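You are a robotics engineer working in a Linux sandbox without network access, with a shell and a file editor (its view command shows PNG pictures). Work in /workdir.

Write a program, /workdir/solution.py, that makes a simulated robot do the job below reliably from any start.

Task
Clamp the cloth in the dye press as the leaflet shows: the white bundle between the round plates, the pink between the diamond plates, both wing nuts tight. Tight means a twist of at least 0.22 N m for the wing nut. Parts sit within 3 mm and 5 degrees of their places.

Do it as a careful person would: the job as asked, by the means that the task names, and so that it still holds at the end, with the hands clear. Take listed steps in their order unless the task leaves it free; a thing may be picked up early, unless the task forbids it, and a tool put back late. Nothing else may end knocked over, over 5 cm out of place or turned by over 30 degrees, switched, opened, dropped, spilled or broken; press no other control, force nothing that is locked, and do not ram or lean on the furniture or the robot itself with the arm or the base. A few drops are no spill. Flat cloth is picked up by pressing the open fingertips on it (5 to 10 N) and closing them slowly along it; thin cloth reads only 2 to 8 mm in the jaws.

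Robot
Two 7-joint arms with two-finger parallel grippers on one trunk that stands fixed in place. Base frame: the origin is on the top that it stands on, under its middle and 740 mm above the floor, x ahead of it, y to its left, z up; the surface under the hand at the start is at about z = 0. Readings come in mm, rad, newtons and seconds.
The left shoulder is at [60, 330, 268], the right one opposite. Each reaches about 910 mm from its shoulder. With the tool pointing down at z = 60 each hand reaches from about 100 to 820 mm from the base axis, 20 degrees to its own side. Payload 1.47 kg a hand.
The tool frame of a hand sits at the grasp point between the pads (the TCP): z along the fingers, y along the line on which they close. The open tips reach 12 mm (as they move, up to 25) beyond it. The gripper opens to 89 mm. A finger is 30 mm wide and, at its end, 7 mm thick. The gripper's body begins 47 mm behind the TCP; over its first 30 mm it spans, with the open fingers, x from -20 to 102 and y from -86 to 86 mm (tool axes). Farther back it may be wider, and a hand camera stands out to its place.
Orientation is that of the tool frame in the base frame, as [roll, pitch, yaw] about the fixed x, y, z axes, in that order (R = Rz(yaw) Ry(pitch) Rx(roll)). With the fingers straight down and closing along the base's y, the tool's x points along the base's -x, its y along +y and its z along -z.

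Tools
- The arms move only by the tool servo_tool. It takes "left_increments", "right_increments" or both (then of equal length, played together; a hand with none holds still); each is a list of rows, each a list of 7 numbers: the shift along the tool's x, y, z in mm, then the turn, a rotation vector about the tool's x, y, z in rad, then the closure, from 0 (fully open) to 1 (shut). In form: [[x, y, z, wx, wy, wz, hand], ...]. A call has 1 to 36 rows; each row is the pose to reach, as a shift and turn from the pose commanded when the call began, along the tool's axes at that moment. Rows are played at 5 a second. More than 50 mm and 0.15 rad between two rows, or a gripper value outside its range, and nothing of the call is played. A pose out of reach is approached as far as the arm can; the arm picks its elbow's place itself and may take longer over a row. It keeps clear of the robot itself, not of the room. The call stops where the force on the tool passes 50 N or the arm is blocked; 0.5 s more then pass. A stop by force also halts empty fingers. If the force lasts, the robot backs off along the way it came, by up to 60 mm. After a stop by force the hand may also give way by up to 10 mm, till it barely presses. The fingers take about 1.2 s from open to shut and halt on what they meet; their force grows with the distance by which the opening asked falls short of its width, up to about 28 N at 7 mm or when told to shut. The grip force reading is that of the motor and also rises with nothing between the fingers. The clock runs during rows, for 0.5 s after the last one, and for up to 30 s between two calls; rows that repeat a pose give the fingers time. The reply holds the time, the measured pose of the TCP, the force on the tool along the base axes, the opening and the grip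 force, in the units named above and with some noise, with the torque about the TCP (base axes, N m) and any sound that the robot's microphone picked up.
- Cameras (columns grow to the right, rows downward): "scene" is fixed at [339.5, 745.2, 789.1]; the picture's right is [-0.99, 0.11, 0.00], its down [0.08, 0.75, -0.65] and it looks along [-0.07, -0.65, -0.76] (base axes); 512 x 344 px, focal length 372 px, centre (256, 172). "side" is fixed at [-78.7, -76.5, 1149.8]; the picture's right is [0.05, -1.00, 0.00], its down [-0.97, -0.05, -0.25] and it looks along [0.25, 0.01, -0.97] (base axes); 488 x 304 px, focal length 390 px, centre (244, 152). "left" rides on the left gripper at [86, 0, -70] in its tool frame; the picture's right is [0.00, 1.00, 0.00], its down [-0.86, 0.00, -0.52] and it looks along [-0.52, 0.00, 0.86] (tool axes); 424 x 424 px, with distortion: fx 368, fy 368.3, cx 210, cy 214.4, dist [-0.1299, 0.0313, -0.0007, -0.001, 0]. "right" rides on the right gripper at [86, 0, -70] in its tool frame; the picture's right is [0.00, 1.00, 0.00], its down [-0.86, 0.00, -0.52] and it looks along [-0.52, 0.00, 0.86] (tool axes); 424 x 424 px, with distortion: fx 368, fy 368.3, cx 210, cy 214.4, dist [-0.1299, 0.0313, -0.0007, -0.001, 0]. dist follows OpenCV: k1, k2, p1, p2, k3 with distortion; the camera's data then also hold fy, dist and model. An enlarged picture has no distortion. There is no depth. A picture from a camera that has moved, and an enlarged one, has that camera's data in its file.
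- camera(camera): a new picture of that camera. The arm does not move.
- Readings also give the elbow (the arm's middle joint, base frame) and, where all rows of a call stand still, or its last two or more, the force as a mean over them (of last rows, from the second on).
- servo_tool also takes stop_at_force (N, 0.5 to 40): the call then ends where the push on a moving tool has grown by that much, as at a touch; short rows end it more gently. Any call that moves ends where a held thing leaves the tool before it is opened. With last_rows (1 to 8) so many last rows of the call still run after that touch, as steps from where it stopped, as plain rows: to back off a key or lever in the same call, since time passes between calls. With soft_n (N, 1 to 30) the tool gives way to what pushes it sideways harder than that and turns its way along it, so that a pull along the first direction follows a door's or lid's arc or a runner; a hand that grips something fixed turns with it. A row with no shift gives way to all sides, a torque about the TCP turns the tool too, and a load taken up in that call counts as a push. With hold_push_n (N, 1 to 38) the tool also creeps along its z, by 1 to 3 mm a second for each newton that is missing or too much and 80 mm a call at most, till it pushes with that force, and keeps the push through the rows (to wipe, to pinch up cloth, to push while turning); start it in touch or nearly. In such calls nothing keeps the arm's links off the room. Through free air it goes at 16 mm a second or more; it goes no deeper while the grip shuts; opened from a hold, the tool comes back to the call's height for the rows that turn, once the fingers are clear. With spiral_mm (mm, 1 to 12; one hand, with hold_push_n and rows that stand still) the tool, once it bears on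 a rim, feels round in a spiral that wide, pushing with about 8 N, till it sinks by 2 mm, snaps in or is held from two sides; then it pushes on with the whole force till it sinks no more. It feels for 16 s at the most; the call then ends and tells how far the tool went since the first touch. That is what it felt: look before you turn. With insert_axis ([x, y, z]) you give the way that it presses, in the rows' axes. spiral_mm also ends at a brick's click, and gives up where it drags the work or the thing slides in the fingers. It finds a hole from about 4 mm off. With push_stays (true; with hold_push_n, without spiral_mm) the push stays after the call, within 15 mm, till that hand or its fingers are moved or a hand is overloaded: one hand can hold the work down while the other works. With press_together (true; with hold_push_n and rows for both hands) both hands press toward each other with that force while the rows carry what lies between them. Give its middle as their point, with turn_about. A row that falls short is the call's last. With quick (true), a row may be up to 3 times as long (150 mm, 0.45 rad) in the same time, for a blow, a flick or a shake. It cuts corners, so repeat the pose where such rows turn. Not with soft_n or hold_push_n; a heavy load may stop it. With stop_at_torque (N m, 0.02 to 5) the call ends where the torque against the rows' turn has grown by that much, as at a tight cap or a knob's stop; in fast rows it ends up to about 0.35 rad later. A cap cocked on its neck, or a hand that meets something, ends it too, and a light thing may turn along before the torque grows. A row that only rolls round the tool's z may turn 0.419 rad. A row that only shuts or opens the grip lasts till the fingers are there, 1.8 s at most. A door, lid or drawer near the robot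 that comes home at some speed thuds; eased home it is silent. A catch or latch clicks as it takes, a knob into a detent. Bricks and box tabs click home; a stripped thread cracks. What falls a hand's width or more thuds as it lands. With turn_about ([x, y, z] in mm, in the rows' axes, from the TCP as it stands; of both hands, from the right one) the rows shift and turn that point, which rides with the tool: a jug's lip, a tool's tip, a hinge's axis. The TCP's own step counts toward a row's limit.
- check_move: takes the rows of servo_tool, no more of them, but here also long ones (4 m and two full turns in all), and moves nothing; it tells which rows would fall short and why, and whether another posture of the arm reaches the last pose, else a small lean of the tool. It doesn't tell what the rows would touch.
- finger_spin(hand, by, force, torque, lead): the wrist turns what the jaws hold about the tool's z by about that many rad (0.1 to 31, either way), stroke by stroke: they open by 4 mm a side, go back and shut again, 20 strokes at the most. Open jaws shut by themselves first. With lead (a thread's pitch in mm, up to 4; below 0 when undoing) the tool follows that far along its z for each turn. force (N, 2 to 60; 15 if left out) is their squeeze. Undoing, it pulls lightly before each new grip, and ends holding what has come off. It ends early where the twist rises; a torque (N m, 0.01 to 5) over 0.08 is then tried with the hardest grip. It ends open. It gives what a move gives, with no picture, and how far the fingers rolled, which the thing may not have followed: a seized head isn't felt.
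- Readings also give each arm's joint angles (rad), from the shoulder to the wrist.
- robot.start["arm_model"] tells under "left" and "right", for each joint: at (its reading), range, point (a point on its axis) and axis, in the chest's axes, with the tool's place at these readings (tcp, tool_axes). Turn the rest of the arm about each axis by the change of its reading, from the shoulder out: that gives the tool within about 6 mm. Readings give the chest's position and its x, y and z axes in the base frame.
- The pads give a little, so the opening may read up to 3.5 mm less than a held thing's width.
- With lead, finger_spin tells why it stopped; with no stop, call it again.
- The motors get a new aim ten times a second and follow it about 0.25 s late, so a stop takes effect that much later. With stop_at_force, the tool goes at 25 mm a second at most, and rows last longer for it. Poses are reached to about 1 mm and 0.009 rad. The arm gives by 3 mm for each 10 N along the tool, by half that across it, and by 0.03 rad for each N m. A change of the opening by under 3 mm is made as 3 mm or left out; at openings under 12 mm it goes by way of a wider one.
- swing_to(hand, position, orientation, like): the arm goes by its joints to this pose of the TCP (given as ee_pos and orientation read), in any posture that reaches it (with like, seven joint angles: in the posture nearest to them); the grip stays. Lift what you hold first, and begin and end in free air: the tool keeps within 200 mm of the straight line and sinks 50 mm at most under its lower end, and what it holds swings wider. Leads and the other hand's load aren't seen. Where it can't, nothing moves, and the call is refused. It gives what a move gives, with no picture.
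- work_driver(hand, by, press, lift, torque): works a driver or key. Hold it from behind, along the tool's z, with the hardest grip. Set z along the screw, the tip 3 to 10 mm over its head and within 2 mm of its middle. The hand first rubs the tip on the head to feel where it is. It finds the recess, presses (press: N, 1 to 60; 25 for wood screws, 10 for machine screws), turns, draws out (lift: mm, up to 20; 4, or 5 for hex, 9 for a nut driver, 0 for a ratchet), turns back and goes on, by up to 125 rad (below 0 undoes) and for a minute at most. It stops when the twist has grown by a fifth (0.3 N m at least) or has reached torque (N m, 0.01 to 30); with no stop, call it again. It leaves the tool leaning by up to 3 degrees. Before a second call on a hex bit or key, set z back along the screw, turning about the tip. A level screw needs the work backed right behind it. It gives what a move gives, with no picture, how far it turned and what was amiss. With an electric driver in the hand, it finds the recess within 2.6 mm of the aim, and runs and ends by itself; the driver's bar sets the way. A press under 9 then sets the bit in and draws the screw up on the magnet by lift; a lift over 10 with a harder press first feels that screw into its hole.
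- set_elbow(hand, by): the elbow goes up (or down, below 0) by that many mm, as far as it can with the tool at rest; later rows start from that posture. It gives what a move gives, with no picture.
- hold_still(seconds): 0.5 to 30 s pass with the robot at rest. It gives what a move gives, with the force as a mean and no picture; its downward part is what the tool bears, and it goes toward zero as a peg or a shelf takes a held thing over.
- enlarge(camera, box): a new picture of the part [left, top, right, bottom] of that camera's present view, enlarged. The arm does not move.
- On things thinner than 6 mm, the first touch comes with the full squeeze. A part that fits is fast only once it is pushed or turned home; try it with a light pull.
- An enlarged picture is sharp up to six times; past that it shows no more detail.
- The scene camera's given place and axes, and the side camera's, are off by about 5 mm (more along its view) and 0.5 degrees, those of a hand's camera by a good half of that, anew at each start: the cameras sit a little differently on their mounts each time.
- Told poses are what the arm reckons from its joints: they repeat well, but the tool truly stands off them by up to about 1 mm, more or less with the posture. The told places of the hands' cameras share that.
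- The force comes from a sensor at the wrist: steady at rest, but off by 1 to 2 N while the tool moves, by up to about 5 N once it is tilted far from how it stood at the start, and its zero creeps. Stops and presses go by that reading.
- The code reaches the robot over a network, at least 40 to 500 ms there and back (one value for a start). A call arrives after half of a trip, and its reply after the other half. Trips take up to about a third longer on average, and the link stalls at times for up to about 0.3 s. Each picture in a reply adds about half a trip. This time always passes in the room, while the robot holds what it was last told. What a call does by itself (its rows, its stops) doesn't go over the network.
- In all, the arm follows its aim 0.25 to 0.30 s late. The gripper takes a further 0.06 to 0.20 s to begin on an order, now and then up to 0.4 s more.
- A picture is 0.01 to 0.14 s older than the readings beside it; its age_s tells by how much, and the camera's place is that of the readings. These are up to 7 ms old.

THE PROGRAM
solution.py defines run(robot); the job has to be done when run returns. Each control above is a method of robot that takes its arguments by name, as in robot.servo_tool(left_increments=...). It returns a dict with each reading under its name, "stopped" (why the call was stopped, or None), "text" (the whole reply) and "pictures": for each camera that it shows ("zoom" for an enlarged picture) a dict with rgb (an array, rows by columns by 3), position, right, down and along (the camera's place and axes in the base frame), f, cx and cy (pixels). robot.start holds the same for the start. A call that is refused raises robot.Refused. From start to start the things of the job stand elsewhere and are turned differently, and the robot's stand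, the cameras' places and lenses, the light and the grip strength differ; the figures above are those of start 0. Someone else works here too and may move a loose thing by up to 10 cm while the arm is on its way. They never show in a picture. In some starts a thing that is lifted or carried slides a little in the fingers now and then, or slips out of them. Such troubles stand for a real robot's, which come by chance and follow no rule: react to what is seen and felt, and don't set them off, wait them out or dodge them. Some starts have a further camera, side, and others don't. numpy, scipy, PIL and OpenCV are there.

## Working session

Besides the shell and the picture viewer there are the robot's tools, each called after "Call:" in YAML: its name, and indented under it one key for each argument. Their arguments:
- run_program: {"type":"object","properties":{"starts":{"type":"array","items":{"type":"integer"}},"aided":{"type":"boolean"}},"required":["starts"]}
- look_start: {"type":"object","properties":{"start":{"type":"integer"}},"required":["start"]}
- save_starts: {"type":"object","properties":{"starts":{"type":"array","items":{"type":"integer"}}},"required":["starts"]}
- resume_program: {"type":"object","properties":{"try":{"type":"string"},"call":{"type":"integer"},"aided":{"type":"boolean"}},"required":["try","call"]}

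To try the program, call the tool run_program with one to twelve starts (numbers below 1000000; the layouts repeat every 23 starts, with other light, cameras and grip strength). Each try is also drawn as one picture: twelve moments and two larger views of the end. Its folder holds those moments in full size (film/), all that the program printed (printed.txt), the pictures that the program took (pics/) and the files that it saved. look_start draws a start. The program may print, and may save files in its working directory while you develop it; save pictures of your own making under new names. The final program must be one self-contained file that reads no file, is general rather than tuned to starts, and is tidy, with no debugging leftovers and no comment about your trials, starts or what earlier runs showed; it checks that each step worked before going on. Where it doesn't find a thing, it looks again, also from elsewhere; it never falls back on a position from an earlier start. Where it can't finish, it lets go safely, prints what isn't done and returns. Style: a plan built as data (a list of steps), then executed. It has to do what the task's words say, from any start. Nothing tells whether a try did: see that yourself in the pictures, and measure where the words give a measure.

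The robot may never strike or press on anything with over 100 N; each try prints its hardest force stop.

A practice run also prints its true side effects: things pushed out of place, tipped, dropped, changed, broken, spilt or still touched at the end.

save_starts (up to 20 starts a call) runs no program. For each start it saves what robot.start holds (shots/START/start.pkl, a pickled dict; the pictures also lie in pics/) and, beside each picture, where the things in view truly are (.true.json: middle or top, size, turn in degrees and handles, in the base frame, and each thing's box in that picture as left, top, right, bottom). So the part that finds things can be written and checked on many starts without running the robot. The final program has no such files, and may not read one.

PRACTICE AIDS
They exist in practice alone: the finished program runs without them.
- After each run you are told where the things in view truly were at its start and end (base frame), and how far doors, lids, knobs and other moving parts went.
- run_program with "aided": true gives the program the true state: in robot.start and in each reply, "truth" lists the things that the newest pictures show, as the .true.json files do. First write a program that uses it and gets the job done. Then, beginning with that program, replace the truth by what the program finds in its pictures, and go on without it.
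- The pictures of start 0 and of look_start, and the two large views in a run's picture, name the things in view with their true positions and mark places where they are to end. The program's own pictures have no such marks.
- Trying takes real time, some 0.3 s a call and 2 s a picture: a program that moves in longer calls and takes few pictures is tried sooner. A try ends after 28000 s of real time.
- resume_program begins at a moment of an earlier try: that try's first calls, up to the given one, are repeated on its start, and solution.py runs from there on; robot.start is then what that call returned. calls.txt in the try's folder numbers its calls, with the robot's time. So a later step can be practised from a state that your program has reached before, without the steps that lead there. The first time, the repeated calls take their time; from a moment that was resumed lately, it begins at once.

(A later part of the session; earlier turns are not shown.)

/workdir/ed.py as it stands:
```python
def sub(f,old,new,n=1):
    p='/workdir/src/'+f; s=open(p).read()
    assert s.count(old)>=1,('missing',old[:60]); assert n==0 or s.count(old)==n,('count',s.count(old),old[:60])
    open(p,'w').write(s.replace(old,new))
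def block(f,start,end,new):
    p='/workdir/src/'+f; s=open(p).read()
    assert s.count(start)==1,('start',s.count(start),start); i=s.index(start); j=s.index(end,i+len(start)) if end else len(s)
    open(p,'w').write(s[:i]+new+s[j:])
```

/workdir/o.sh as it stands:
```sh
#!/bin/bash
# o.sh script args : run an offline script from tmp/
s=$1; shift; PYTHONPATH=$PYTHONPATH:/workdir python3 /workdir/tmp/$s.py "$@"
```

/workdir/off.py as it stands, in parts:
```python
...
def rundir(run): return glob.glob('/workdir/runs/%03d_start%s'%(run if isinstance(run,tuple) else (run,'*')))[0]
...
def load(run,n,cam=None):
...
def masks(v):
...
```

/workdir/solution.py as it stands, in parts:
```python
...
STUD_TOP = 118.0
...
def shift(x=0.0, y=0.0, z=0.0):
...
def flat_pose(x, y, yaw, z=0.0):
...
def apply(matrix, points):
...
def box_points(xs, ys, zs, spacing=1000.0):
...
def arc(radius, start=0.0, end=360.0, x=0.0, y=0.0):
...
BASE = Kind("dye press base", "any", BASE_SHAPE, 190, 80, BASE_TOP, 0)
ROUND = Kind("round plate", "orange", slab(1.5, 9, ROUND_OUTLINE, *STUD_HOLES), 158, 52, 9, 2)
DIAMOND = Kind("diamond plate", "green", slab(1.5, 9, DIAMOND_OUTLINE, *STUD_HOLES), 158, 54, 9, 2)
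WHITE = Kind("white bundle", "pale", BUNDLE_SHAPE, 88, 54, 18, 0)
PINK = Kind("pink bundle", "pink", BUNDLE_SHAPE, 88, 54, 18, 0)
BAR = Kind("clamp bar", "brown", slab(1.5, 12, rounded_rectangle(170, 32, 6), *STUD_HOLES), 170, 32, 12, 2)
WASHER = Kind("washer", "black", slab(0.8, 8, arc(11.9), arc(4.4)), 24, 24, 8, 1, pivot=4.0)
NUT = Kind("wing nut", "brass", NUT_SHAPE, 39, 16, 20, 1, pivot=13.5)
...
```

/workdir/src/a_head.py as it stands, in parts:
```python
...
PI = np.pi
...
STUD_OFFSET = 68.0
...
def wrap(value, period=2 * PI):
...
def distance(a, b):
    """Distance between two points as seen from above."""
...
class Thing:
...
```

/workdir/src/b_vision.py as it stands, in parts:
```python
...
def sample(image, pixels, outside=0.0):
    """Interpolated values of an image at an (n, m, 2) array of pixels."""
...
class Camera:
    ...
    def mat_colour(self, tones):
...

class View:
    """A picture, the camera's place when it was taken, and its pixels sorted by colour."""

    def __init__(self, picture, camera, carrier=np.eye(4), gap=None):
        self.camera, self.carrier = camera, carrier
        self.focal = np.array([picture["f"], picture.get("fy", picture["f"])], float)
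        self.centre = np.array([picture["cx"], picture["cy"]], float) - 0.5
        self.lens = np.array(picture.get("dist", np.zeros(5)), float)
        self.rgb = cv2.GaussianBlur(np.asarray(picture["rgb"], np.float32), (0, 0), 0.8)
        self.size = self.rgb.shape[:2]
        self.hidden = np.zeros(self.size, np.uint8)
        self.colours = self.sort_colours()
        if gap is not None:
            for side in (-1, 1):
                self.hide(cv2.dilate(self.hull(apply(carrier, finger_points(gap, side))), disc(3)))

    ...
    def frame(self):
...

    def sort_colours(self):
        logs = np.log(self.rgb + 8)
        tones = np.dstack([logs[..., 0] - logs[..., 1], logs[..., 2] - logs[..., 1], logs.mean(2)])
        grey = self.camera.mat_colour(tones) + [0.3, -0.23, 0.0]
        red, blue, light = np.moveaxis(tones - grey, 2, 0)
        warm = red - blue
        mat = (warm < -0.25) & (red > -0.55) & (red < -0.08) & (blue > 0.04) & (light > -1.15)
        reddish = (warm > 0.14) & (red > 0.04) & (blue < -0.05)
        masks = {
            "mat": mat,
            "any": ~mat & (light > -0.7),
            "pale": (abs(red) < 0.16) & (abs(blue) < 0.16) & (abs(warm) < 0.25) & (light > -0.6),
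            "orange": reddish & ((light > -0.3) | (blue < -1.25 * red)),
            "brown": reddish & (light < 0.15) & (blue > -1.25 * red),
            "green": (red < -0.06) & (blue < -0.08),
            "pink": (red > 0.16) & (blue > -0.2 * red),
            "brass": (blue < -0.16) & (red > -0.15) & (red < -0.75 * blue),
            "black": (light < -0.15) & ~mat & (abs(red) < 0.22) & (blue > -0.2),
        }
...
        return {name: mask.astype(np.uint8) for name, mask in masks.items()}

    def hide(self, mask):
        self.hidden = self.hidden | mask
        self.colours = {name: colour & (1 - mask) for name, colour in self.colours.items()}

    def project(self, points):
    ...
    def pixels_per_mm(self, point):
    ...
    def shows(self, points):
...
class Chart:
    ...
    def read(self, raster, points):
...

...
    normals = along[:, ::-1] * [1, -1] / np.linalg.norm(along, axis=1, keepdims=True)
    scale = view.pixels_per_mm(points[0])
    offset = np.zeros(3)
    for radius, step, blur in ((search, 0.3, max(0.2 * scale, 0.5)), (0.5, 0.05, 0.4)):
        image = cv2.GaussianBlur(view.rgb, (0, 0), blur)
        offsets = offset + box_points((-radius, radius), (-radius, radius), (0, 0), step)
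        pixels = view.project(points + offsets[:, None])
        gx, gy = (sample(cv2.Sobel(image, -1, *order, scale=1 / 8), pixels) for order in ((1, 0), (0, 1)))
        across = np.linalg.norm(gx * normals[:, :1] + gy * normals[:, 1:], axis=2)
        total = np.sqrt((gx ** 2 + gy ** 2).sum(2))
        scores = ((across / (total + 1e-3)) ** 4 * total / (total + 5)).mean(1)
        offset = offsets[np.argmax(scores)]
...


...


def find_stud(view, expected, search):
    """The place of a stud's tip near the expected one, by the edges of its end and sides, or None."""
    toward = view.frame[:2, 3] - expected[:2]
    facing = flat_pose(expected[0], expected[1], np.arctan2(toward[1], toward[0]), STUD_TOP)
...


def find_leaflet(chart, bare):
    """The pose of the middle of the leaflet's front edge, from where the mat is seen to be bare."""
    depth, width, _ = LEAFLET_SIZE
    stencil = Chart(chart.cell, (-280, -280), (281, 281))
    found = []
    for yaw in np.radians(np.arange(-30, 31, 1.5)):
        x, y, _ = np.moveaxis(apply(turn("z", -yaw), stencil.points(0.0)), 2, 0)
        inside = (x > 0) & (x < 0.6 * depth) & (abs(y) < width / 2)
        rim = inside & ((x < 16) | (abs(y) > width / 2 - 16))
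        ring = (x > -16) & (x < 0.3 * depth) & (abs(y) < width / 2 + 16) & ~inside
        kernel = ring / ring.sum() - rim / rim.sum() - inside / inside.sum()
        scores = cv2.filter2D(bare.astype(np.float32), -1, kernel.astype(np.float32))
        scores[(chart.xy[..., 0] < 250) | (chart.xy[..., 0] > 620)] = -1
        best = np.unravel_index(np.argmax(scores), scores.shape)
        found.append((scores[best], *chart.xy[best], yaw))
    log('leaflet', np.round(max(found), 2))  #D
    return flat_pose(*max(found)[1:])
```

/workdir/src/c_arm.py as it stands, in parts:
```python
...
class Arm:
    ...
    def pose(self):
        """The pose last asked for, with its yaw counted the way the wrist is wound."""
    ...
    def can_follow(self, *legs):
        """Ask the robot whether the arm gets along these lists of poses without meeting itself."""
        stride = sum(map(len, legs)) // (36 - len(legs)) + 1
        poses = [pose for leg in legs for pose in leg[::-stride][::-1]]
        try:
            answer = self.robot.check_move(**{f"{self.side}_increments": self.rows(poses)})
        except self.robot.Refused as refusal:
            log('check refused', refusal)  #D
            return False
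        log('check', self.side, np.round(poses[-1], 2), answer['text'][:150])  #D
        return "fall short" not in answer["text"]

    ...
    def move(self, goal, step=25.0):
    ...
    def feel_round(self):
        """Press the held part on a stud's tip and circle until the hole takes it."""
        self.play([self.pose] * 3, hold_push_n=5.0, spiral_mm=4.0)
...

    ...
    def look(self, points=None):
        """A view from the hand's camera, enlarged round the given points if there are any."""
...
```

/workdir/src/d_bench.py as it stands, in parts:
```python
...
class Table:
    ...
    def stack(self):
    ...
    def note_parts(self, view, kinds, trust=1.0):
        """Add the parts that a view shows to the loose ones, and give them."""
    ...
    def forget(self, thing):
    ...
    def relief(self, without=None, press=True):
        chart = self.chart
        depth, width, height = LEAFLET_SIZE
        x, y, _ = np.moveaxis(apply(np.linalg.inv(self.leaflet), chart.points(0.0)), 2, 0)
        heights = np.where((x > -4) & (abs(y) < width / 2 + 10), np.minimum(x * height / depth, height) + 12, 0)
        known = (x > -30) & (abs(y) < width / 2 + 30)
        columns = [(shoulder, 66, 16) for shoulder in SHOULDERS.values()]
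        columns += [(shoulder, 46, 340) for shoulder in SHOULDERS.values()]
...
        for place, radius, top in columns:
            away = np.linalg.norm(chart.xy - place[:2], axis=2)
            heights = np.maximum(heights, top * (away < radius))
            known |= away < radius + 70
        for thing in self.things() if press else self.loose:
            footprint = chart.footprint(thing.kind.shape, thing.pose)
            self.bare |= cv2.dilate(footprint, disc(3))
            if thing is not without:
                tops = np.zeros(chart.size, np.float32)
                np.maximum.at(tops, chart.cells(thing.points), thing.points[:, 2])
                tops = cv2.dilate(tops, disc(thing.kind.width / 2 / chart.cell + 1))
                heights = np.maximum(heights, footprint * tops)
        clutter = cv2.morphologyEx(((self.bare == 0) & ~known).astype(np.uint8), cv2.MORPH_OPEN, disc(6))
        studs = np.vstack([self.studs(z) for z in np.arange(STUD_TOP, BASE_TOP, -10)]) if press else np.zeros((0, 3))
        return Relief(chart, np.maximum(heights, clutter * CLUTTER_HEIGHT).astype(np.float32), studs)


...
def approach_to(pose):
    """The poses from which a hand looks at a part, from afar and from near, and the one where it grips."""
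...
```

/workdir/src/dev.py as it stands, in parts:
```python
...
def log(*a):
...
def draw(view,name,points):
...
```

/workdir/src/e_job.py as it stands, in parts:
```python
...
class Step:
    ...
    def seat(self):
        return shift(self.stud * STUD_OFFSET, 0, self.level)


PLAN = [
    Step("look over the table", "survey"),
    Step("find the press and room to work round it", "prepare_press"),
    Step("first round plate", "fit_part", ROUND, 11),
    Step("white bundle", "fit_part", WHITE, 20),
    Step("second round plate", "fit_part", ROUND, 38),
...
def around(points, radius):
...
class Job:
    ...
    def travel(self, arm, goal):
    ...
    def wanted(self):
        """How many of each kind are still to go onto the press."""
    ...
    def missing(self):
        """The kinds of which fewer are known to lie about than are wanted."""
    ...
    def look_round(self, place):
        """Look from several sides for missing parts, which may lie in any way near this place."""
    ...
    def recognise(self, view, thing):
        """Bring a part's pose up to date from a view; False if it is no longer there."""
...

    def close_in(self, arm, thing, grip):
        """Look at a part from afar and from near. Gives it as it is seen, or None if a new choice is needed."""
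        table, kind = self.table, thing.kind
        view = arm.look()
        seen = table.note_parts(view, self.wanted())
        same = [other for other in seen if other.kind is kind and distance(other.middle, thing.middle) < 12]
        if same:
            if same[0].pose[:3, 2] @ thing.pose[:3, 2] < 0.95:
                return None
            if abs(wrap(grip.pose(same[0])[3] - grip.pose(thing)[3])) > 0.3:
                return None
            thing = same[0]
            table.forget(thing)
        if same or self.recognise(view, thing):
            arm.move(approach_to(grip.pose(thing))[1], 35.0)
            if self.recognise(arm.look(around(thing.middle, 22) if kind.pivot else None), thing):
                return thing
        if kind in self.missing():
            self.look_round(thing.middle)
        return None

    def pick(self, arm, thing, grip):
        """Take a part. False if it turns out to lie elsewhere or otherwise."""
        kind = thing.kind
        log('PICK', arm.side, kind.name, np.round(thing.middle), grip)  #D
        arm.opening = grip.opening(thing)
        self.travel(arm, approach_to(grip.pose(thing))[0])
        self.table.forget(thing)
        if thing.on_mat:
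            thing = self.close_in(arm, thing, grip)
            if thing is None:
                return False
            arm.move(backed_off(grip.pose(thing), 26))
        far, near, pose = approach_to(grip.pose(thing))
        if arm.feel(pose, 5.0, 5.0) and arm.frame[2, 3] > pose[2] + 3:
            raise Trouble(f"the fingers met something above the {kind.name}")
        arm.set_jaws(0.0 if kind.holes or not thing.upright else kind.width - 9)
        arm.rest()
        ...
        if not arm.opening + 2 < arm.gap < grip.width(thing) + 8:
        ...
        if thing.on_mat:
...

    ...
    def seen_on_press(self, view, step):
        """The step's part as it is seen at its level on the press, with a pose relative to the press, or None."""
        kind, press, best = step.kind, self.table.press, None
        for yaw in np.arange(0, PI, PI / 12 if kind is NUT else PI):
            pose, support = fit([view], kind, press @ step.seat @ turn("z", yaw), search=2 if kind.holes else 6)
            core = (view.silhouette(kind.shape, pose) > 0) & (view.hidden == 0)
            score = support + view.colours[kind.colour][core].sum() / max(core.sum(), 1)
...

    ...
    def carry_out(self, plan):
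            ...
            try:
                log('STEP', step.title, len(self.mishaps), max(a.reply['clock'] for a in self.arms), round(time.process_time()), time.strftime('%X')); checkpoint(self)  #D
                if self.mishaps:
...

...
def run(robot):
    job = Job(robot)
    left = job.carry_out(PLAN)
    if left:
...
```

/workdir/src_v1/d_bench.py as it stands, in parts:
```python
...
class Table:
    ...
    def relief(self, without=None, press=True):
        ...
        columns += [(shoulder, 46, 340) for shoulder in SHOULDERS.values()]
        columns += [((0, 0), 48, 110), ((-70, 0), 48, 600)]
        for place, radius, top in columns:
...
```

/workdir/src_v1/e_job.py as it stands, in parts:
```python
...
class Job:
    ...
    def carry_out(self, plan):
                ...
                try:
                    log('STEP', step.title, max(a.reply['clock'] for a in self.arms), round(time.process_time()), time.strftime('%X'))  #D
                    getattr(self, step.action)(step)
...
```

```bash
cd /workdir; cat >> src/dev.py <<'E'


import io, zlib, base64
_KINDS=[BASE,ROUND,DIAMOND,WHITE,PINK,BAR,WASHER,NUT]
def checkpoint(job):
    class P(pickle.Pickler):
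        def persistent_id(s,o):
            if isinstance(o,Kind): return ('kind',o.name)
            if isinstance(o,Step): return ('step',o.title)
            if o is job.robot: return ('robot',0)
            if isinstance(o,type) and o.__name__ in globals() and globals()[o.__name__] is o and o.__module__==Job.__module__: return ('class',o.__name__)
            if isinstance(o,dict) and 'clock' in o: return ('reply',0)
    b=io.BytesIO(); P(b,2).dump(job)
    open('state_%.1f.z'%max(a.reply['clock'] for a in job.arms),'wb').write(zlib.compress(b.getvalue(),1))
def restore(robot,blob):
    class U(pickle.Unpickler):
        def persistent_load(s,p):
            t,n=p
            if t=='kind': return next(k for k in _KINDS if k.name==n)
            if t=='step': return next((k for k in PLAN if k.title==n),None)
            return robot if t=='robot' else globals()[n] if t=='class' else robot.start
    return U(io.BytesIO(zlib.decompress(blob))).load()
E
cat > build.py <<'E'
import sys,re,glob,base64,os
mode=sys.argv[1]
s=''.join(open(p).read() for p in sorted(glob.glob('src/[a-z]_*.py')))
if mode=='final':
    s=''.join(l for l in s.splitlines(True) if not l.rstrip().endswith('#D'))
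    s=s.replace('except self.robot.Refused as refusal:\n            return False','except self.robot.Refused:\n            return False')
else: s+='\n\n'+open('src/dev.py').read()
if mode=='resume':   # build.py resume RUNDIR CLOCK [extra.py]
    d,clock=sys.argv[2:4]
    s=s.replace('job = Job(robot)','job = restore(robot, base64.b64decode(_STATE))')
    s+='\n_STATE=%r\n'%base64.b64encode(open('runs/%s/state_%s.z'%(d,clock),'rb').read())
    print([l.strip() for l in open('runs/%s/calls.txt'%d) if re.match(r'\d+ [\d.]+ s',l) and abs(float(l.split()[1])-float(clock))<1.2])
for p in sys.argv[2:]:
    if p.endswith('.py'): s+='\n'+open(p).read()
open('solution.py','w').write(s); compile(s,'solution.py','exec'); print(len(s.splitlines()),'lines',len(s),'bytes')
E
cat > tmp/e1.py <<'E'
from ed import *
sub('e_job.py',"time.strftime('%X'))  #D","time.strftime('%X')); checkpoint(self)  #D")
sub('c_arm.py',"log('SPIRAL', self.reply['text'][:300])  #D","log('SPIRAL', self.reply['stopped'], self.reply['text'].split('chest axes')[-1][60:].replace(chr(10), ' '))  #D")
sub('d_bench.py',"columns += [((0, 0), 48, 110), ((-70, 0), 48, 600)]","columns += [((0, 0), 48, 104), ((-70, 0), 48, 600)] + [((x, y), 15, 104) for x in (48, 64) for y in (-15, 0, 15)]")
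sub('b_vision.py','''        return {name: mask.astype(np.uint8) for name, mask in masks.items()}
''','''        patches, count = ndimage.label(masks["brass"] | masks["pale"])
        glaring = ndimage.mean(masks["brass"], patches, np.arange(count + 1)) > 0.15
        masks["brass"] |= glaring[patches]
        return {name: mask.astype(np.uint8) for name, mask in masks.items()}
''')
block('b_vision.py','def find_stud(','def find_leaflet','''def match_curves(view, curves, search):
    """The level shift, up to search, that lays curves best on the picture's edges, and how well (up to 1)."""
    points = np.vstack([(curve[1:] + curve[:-1]) / 2 for curve in curves])
    along = np.vstack([np.diff(view.project(curve), axis=0) for curve in curves])
    normals = along[:, ::-1] * [1, -1] / np.linalg.norm(along, axis=1, keepdims=True)
    scale = view.pixels_per_mm(points[0])
    offset = np.zeros(3)
    for radius, step, blur in ((search, 0.3, max(0.2 * scale, 0.5)), (0.5, 0.05, 0.4)):
        image = cv2.GaussianBlur(view.rgb, (0, 0), blur)
        offsets = offset + box_points((-radius, radius), (-radius, radius), (0, 0), step)
        pixels = view.project(points + offsets[:, None])
        gx, gy = (sample(cv2.Sobel(image, -1, *order, scale=1 / 8), pixels) for order in ((1, 0), (0, 1)))
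        across = np.linalg.norm(gx * normals[:, :1] + gy * normals[:, 1:], axis=2)
        total = np.sqrt((gx ** 2 + gy ** 2).sum(2))
        scores = ((across / (total + 1e-3)) ** 4 * total / (total + 5)).mean(1)
        offset = offsets[np.argmax(scores)]
    log('stud', np.round(offset, 2), round(scores.max(), 2)); draw(view, 'stud', points + offset)  #D
    return offset, scores.max() * (view.shows(points + offset).mean() > 0.9)


def ring(pose, radius, z, start=0.0, end=360.0):
    return apply(pose, np.insert(arc(radius, start, end), 2, z, axis=1))


def find_stud(view, expected, search):
    """The place of a stud's tip near the expected one, by the edges of its end and sides, or None."""
    toward = view.frame[:2, 3] - expected[:2]
    facing = flat_pose(expected[0], expected[1], np.arctan2(toward[1], toward[0]), STUD_TOP)
    curves = [ring(facing, 3.0, 0.0), ring(facing, 4.0, -1.0, 90, 270)]
    curves += [apply(facing, np.linspace((0, side, -1), (0, side, -14), 14)) for side in (-4, 4)]
    offset, score = match_curves(view, curves, search)
    return facing[:3, 3] + offset if score > 0.36 else None


''')
E
python3 tmp/e1.py; python3 build.py dev; cat > tmp/w1.py <<'E'
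from off import *
import re
S.draw=lambda *a:None; S.log=lambda *a:None
for st in (4,12,20):
    L=open(rundir((13,st))+'/log.txt').read().splitlines(); on=False
    for l in L:
        if l.startswith('VIEW'): n=int(l.split()[1])
        if l.startswith('LOWER clamp'): on=True
        if l.startswith('PRESS') and on:
            x,y,a=map(float,l.split()[2:5]); P=flat_pose(x,y,np.radians(a)); v=load((13,st),n)
            out=[]
            for s in (-1,1):
                seat=P@shift(68*s,0,95)
                o,sc=match_curves(v,[ring(seat,11.9,8)],0.6)
                top=sample(np.log(v.rgb+8),v.project(np.stack([ring(seat,r,8) for r in (7,9,10.5)]))).reshape(-1,3)
                ref=sample(np.log(v.rgb+8),v.project(apply(seat,box_points((-s*22,-s*30),(-10,10),(0,0),3)))[None]).reshape(-1,3)
                out.append((np.round(o[:2],1),round(float(sc),2),round(float(np.median(top[:,0]-top[:,2])),2),round(float(np.median(ref[:,0]-ref[:,2])),2),round(float(np.median(top[:,0])-np.median(ref[:,0])),2)))
            print(st,n,out)
E
./o.sh w1
```

```text
1862 lines 92324 bytes
4 41 [(array([ 1.1, -0.8]), 0.09, 0.53, 0.67, 0.02), (array([-0.4, -0.4]), 0.28, 0.99, 0.97, -0.11)]
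4 45 [(array([ 0.2, -0.1]), 0.64, 0.14, 0.55, -0.51), (array([ 0.6, -0.7]), 0.21, 0.71, 0.67, -0.01)]
4 50 [(array([-0. ,  0.6]), 0.6, 0.14, 0.55, -0.47), (array([0.1, 0. ]), 0.6, 0.25, 0.68, -1.07)]
4 111 [(array([0.2, 0.7]), 0.65, 0.15, 0.63, -0.26), (array([0.4, 0.1]), 0.63, 0.21, 0.85, -0.88)]
4 172 [(array([-0.2,  0.4]), 0.66, 0.15, 0.63, -0.28), (array([ 0.1, -0.2]), 0.64, 0.21, 0.84, -0.86)]
12 52 [(array([-1.1, -0.6]), 0.13, 0.4, 0.54, 0.13), (array([0.4, 0.3]), 0.27, 0.45, 0.55, 0.01)]
12 56 [(array([ 0.1, -0.5]), 0.49, 0.08, 0.77, -1.04), (array([-0.8, -0. ]), 0.23, 0.33, 0.29, -0.12)]
12 117 [(array([ 0.2, -0.4]), 0.55, 0.11, 0.71, -1.08), (array([0.4, 1.1]), 0.41, 0.71, 0.69, -0.14)]
12 178 [(array([ 0.1, -0.4]), 0.54, 0.12, 0.71, -1.09), (array([0.6, 1.1]), 0.42, 0.71, 0.7, -0.13)]
20 62 [(array([-0.1, -0.5]), 0.13, 0.27, 0.37, -0.01), (array([-0.2,  0.8]), 0.27, 0.47, 0.55, 0.01)]
20 66 [(array([-0.8, -0.5]), 0.63, -0.07, 0.32, -0.1), (array([-1.1,  0.4]), 0.33, 0.36, 0.51, 0.09)]
20 67 [(array([-0.8, -0.5]), 0.66, -0.06, 0.31, -0.11), (array([-1.1,  0.4]), 0.31, 0.35, 0.5, 0.08)]
20 75 [(array([-1.1, -1.1]), 0.47, -0.06, 0.22, -0.27), (array([-1.1,  0.9]), 0.35, 0.36, 0.68, 0.07)]
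20 76 [(array([-1.1, -1. ]), 0.47, -0.06, 0.22, -0.27), (array([-1.1,  1.1]), 0.36, 0.37, 0.67, 0.06)]
```

```bash
cd /workdir; cat > tmp/e1.py <<'E'
from ed import *
sub('b_vision.py','''        self.colours = self.sort_colours()
''','''        logs = np.log(self.rgb + 8)
        tones = np.dstack([logs[..., 0] - logs[..., 1], logs[..., 2] - logs[..., 1], logs.mean(2)])
        grey = camera.mat_colour(tones) + [0.3, -0.23, 0.0]
        red, blue, light = np.moveaxis(tones - grey, 2, 0).astype(np.float32)
        self.warmth = red - blue
        self.colours = sort_colours(red, blue, light)
''')
s=open('/workdir/src/b_vision.py').read()
i=s.index('    def sort_colours(self):'); j=s.index('    def hide(self')
body=s[i:j]; s=s[:i]+s[j:]
body=body[body.index('        warm = red - blue'):]
body=''.join(l[4:] if l.strip() else l for l in body.splitlines(True))
s=s.replace('class View:','''def sort_colours(red, blue, light):
    """Masks of the colours that matter, from the logarithms of red and blue over green, and of brightness."""
'''+body+'\nclass View:')
open('/workdir/src/b_vision.py','w').write(s)
sub('b_vision.py','''def find_leaflet(''','''def washer_shows(view, seat):
    """Whether a washer lies at this pose on the bar: its rim is an edge, and its top is less brown than the bar."""
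    _, edge = match_curves(view, [ring(seat, WASHER.width / 2, WASHER.height)], 1.0)
    top = np.vstack([ring(seat, radius, WASHER.height) for radius in (7, 9, 10.5)])
    bar = apply(seat, box_points((-30, -22), (-10, 10), (0, 0), 3))
    top, bar = (np.median(sample(view.warmth, view.project(points)[None])) for points in (top, bar))
    log('WASHER', round(edge, 2), round(top, 2), round(bar, 2))  #D
    return edge + 0.05 > np.clip(top / max(bar, 0.1), 0.35, 0.8)


def find_leaflet(''')
sub('e_job.py','''        return shift(self.stud * STUD_OFFSET, 0, self.level)
''','''        return flat_pose(self.stud * STUD_OFFSET, 0, PI * (self.stud < 0), self.level)
''')
sub('e_job.py','''        kind, press, best = step.kind, self.table.press, None
''','''        kind, press, best = step.kind, self.table.press, None
        if kind is WASHER:
            return Thing(kind, step.seat) if washer_shows(view, press @ step.seat) else None
''')
block('e_job.py','    def close_in(','    def pick(','''    def close_in(self, arm, thing, grip):
        """Look at a part from afar and from near. Gives it as it is seen, or None if a new choice is needed."""
        table, kind = self.table, thing.kind

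        def unchanged(other):
            return (other.kind is kind and distance(other.middle, thing.middle) < 12 and other.on_mat
                    and other.pose[:3, 2] @ thing.pose[:3, 2] > 0.95
                    and abs(wrap(grip.pose(other)[3] - grip.pose(thing)[3])) < 0.3)

        view = arm.look()
        seen = [other for other in table.note_parts(view, self.wanted())
                if other.kind is kind and distance(other.middle, thing.middle) < 12]
        if seen and not unchanged(seen[0]):
            return None
        if seen or self.recognise(view, thing):
            thing = (seen or [thing])[0]
            table.forget(thing)
            arm.move(approach_to(grip.pose(thing))[1], 35.0)
            if self.recognise(arm.look(around(thing.middle, 22) if kind.pivot else None), thing):
                return thing
        if kind in self.missing():
            self.look_round(thing.middle)
        for found in filter(unchanged, table.loose):
            self.travel(arm, approach_to(grip.pose(found))[0])
            table.forget(found)
            return found
        return None

''')
E
python3 tmp/e1.py; python3 build.py dev; sed -n '/^def sort_colours/,/^    def hide/p' src/b_vision.py
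```

```text
1884 lines 93520 bytes
def sort_colours(red, blue, light):
    """Masks of the colours that matter, from the logarithms of red and blue over green, and of brightness."""
    warm = red - blue
    mat = (warm < -0.25) & (red > -0.55) & (red < -0.08) & (blue > 0.04) & (light > -1.15)
    reddish = (warm > 0.14) & (red > 0.04) & (blue < -0.05)
    masks = {
        "mat": mat,
        "any": ~mat & (light > -0.7),
        "pale": (abs(red) < 0.16) & (abs(blue) < 0.16) & (abs(warm) < 0.25) & (light > -0.6),
        "orange": reddish & ((light > -0.3) | (blue < -1.25 * red)),
        "brown": reddish & (light < 0.15) & (blue > -1.25 * red),
        "green": (red < -0.06) & (blue < -0.08),
        "pink": (red > 0.16) & (blue > -0.2 * red),
        "brass": (blue < -0.16) & (red > -0.15) & (red < -0.75 * blue),
        "black": (light < -0.15) & ~mat & (abs(red) < 0.22) & (blue > -0.2),
    }
    patches, count = ndimage.label(masks["brass"] | masks["pale"])
    glaring = ndimage.mean(masks["brass"], patches, np.arange(count + 1)) > 0.15
    masks["brass"] |= glaring[patches]
    return {name: mask.astype(np.uint8) for name, mask in masks.items()}


class View:
    """A picture, the camera's place when it was taken, and its pixels sorted by colour."""

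    def __init__(self, picture, camera, carrier=np.eye(4), gap=None):
        self.camera, self.carrier = camera, carrier
        self.focal = np.array([picture["f"], picture.get("fy", picture["f"])], float)
        self.centre = np.array([picture["cx"], picture["cy"]], float) - 0.5
        self.lens = np.array(picture.get("dist", np.zeros(5)), float)
        self.rgb = cv2.GaussianBlur(np.asarray(picture["rgb"], np.float32), (0, 0), 0.8)
        self.size = self.rgb.shape[:2]
        self.hidden = np.zeros(self.size, np.uint8)
        logs = np.log(self.rgb + 8)
        tones = np.dstack([logs[..., 0] - logs[..., 1], logs[..., 2] - logs[..., 1], logs.mean(2)])
        grey = camera.mat_colour(tones) + [0.3, -0.23, 0.0]
        red, blue, light = np.moveaxis(tones - grey, 2, 0).astype(np.float32)
        self.warmth = red - blue
        self.colours = sort_colours(red, blue, light)
        if gap is not None:
            for side in (-1, 1):
                self.hide(cv2.dilate(self.hull(apply(carrier, finger_points(gap, side))), disc(3)))

    @property
    def frame(self):
        return self.carrier @ self.camera.mount

    def hide(self, mask):
```

Call:
run_program:
  starts: [4,12]

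```text
start 4: the program ran to its end; ended at 1303 s after 921 calls; force stops 0; side effects: none; picture: runs/014_start4/film.png
truly, at the start (base frame, mm): dye press base middle [173.0, -23.0, 59.0], turned -146.0 degrees; round plate middle [204.0, 212.0, 5.0], turned -89.0 degrees; white cloth bundle middle [294.0, 321.0, 9.0], turned 178.0 degrees; round plate middle [354.0, 189.0, 5.0], turned -70.0 degrees; diamond plate middle [202.0, -237.0, 5.0], turned -104.0 degrees; pink cloth bundle middle [242.0, -395.0, 9.0], turned 134.0 degrees; diamond plate middle [307.0, -234.0, 5.0], turned -100.0 degrees; clamp bar middle [369.0, 6.0, 6.0], turned -92.0 degrees; thick washer middle [350.0, -119.0, 4.0], turned 74.0 degrees; thick washer middle [85.0, 130.0, 4.0], turned -155.0 degrees; wing nut middle [310.0, 14.0, 8.0], turned 158.0 degrees; wing nut middle [310.0, -72.0, 10.0], turned 3.0 degrees; leaflet middle [566.0, 51.0, 133.0], turned -104.0 degrees; sealed dye tub middle [515.0, 380.0, 42.0], turned -101.0 degrees; sealed dye tub middle [515.0, -380.0, 42.0], turned -74.0 degrees
truly, at the end (base frame, mm): dye press base middle [173.0, -22.0, 59.0], turned -147.0 degrees; round plate middle [173.0, -22.0, 16.0], turned -147.0 degrees; white cloth bundle middle [172.0, -22.0, 29.0], turned 33.0 degrees; round plate middle [173.0, -21.0, 43.0], turned -147.0 degrees; diamond plate middle [173.0, -21.0, 52.0], turned -148.0 degrees; pink cloth bundle middle [173.0, -21.0, 65.0], turned -148.0 degrees; diamond plate middle [172.0, -22.0, 79.0], turned -147.0 degrees; clamp bar middle [173.0, -21.0, 89.0], turned -148.0 degrees; thick washer middle [229.0, 16.0, 98.0], turned 98.0 degrees; thick washer middle [116.0, -58.0, 100.0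], turned -138.0 degrees; wing nut middle [230.0, 15.0, 112.0], turned -16.0 degrees; wing nut middle [115.0, -59.0, 114.0], turned -60.0 degrees; sealed dye tub middle [355.0, -550.0, 42.0], turned -83.0 degrees; sealed dye tub middle [355.0, 550.0, 42.0], turned -110.0 degrees; wound wool ball middle [335.0, 970.0, 32.0], turned 60.0 degrees

start 12: the program ran to its end; ended at 704 s after 580 calls; force stops 0; side effects: none; picture: runs/014_start12/film.png
truly, at the start (base frame, mm): dye press base middle [211.0, -13.0, 59.0], turned -75.0 degrees; round plate middle [214.0, 189.0, 5.0], turned -91.0 degrees; white cloth bundle middle [353.0, 354.0, 9.0], turned 104.0 degrees; round plate middle [334.0, 205.0, 5.0], turned -104.0 degrees; diamond plate middle [189.0, -221.0, 5.0], turned -119.0 degrees; pink cloth bundle middle [376.0, -397.0, 9.0], turned -125.0 degrees; diamond plate middle [330.0, -209.0, 5.0], turned -100.0 degrees; clamp bar middle [377.0, 18.0, 6.0], turned -92.0 degrees; thick washer middle [51.0, 137.0, 4.0], turned 173.0 degrees; thick washer middle [82.0, -35.0, 4.0], turned 44.0 degrees; wing nut middle [314.0, 18.0, 10.0], turned 19.0 degrees; wing nut middle [316.0, -50.0, 10.0], turned 20.0 degrees; leaflet middle [564.0, 89.0, 133.0], turned -104.0 degrees; sealed dye tub middle [515.0, 380.0, 42.0], turned -101.0 degrees; sealed dye tub middle [515.0, -380.0, 42.0], turned -74.0 degrees
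truly, at the end (base frame, mm): dye press base middle [211.0, -13.0, 59.0], turned -75.0 degrees; round plate middle [211.0, -13.0, 15.0], turned -76.0 degrees; white cloth bundle middle [212.0, -14.0, 29.0], turned -76.0 degrees; round plate middle [212.0, -13.0, 42.0], turned -76.0 degrees; diamond plate middle [212.0, -14.0, 78.0], turned 105.0 degrees; pink cloth bundle middle [211.0, -11.0, 65.0], turned -76.0 degrees; diamond plate middle [211.0, -13.0, 51.0], turned -75.0 degrees; clamp bar middle [212.0, -13.0, 89.0], turned -76.0 degrees; thick washer middle [229.0, -79.0, 99.0], turned 178.0 degrees; thick washer middle [194.0, 52.0, 99.0], turned 6.0 degrees; wing nut middle [229.0, -79.0, 120.0], turned 63.0 degrees; wing nut middle [194.0, 52.0, 120.0], turned 83.0 degrees; sealed dye tub middle [355.0, 550.0, 42.0], turned -110.0 degrees; sealed dye tub middle [355.0, -550.0, 42.0], turned -83.0 degrees; wound wool ball middle [335.0, 970.0, 32.0], turned 60.0 degrees
put on the second wing nut: the studs of the press are not to be seen
put on the second wing nut: the studs of the press are not to be seen
put on the second wing nut: the studs of the press are not to be seen
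Not done: put on the second wing nut; run the first wing nut down; tighten the second wing nut; tighten the first wing nut; check the second wing nut; move the hands clear
```

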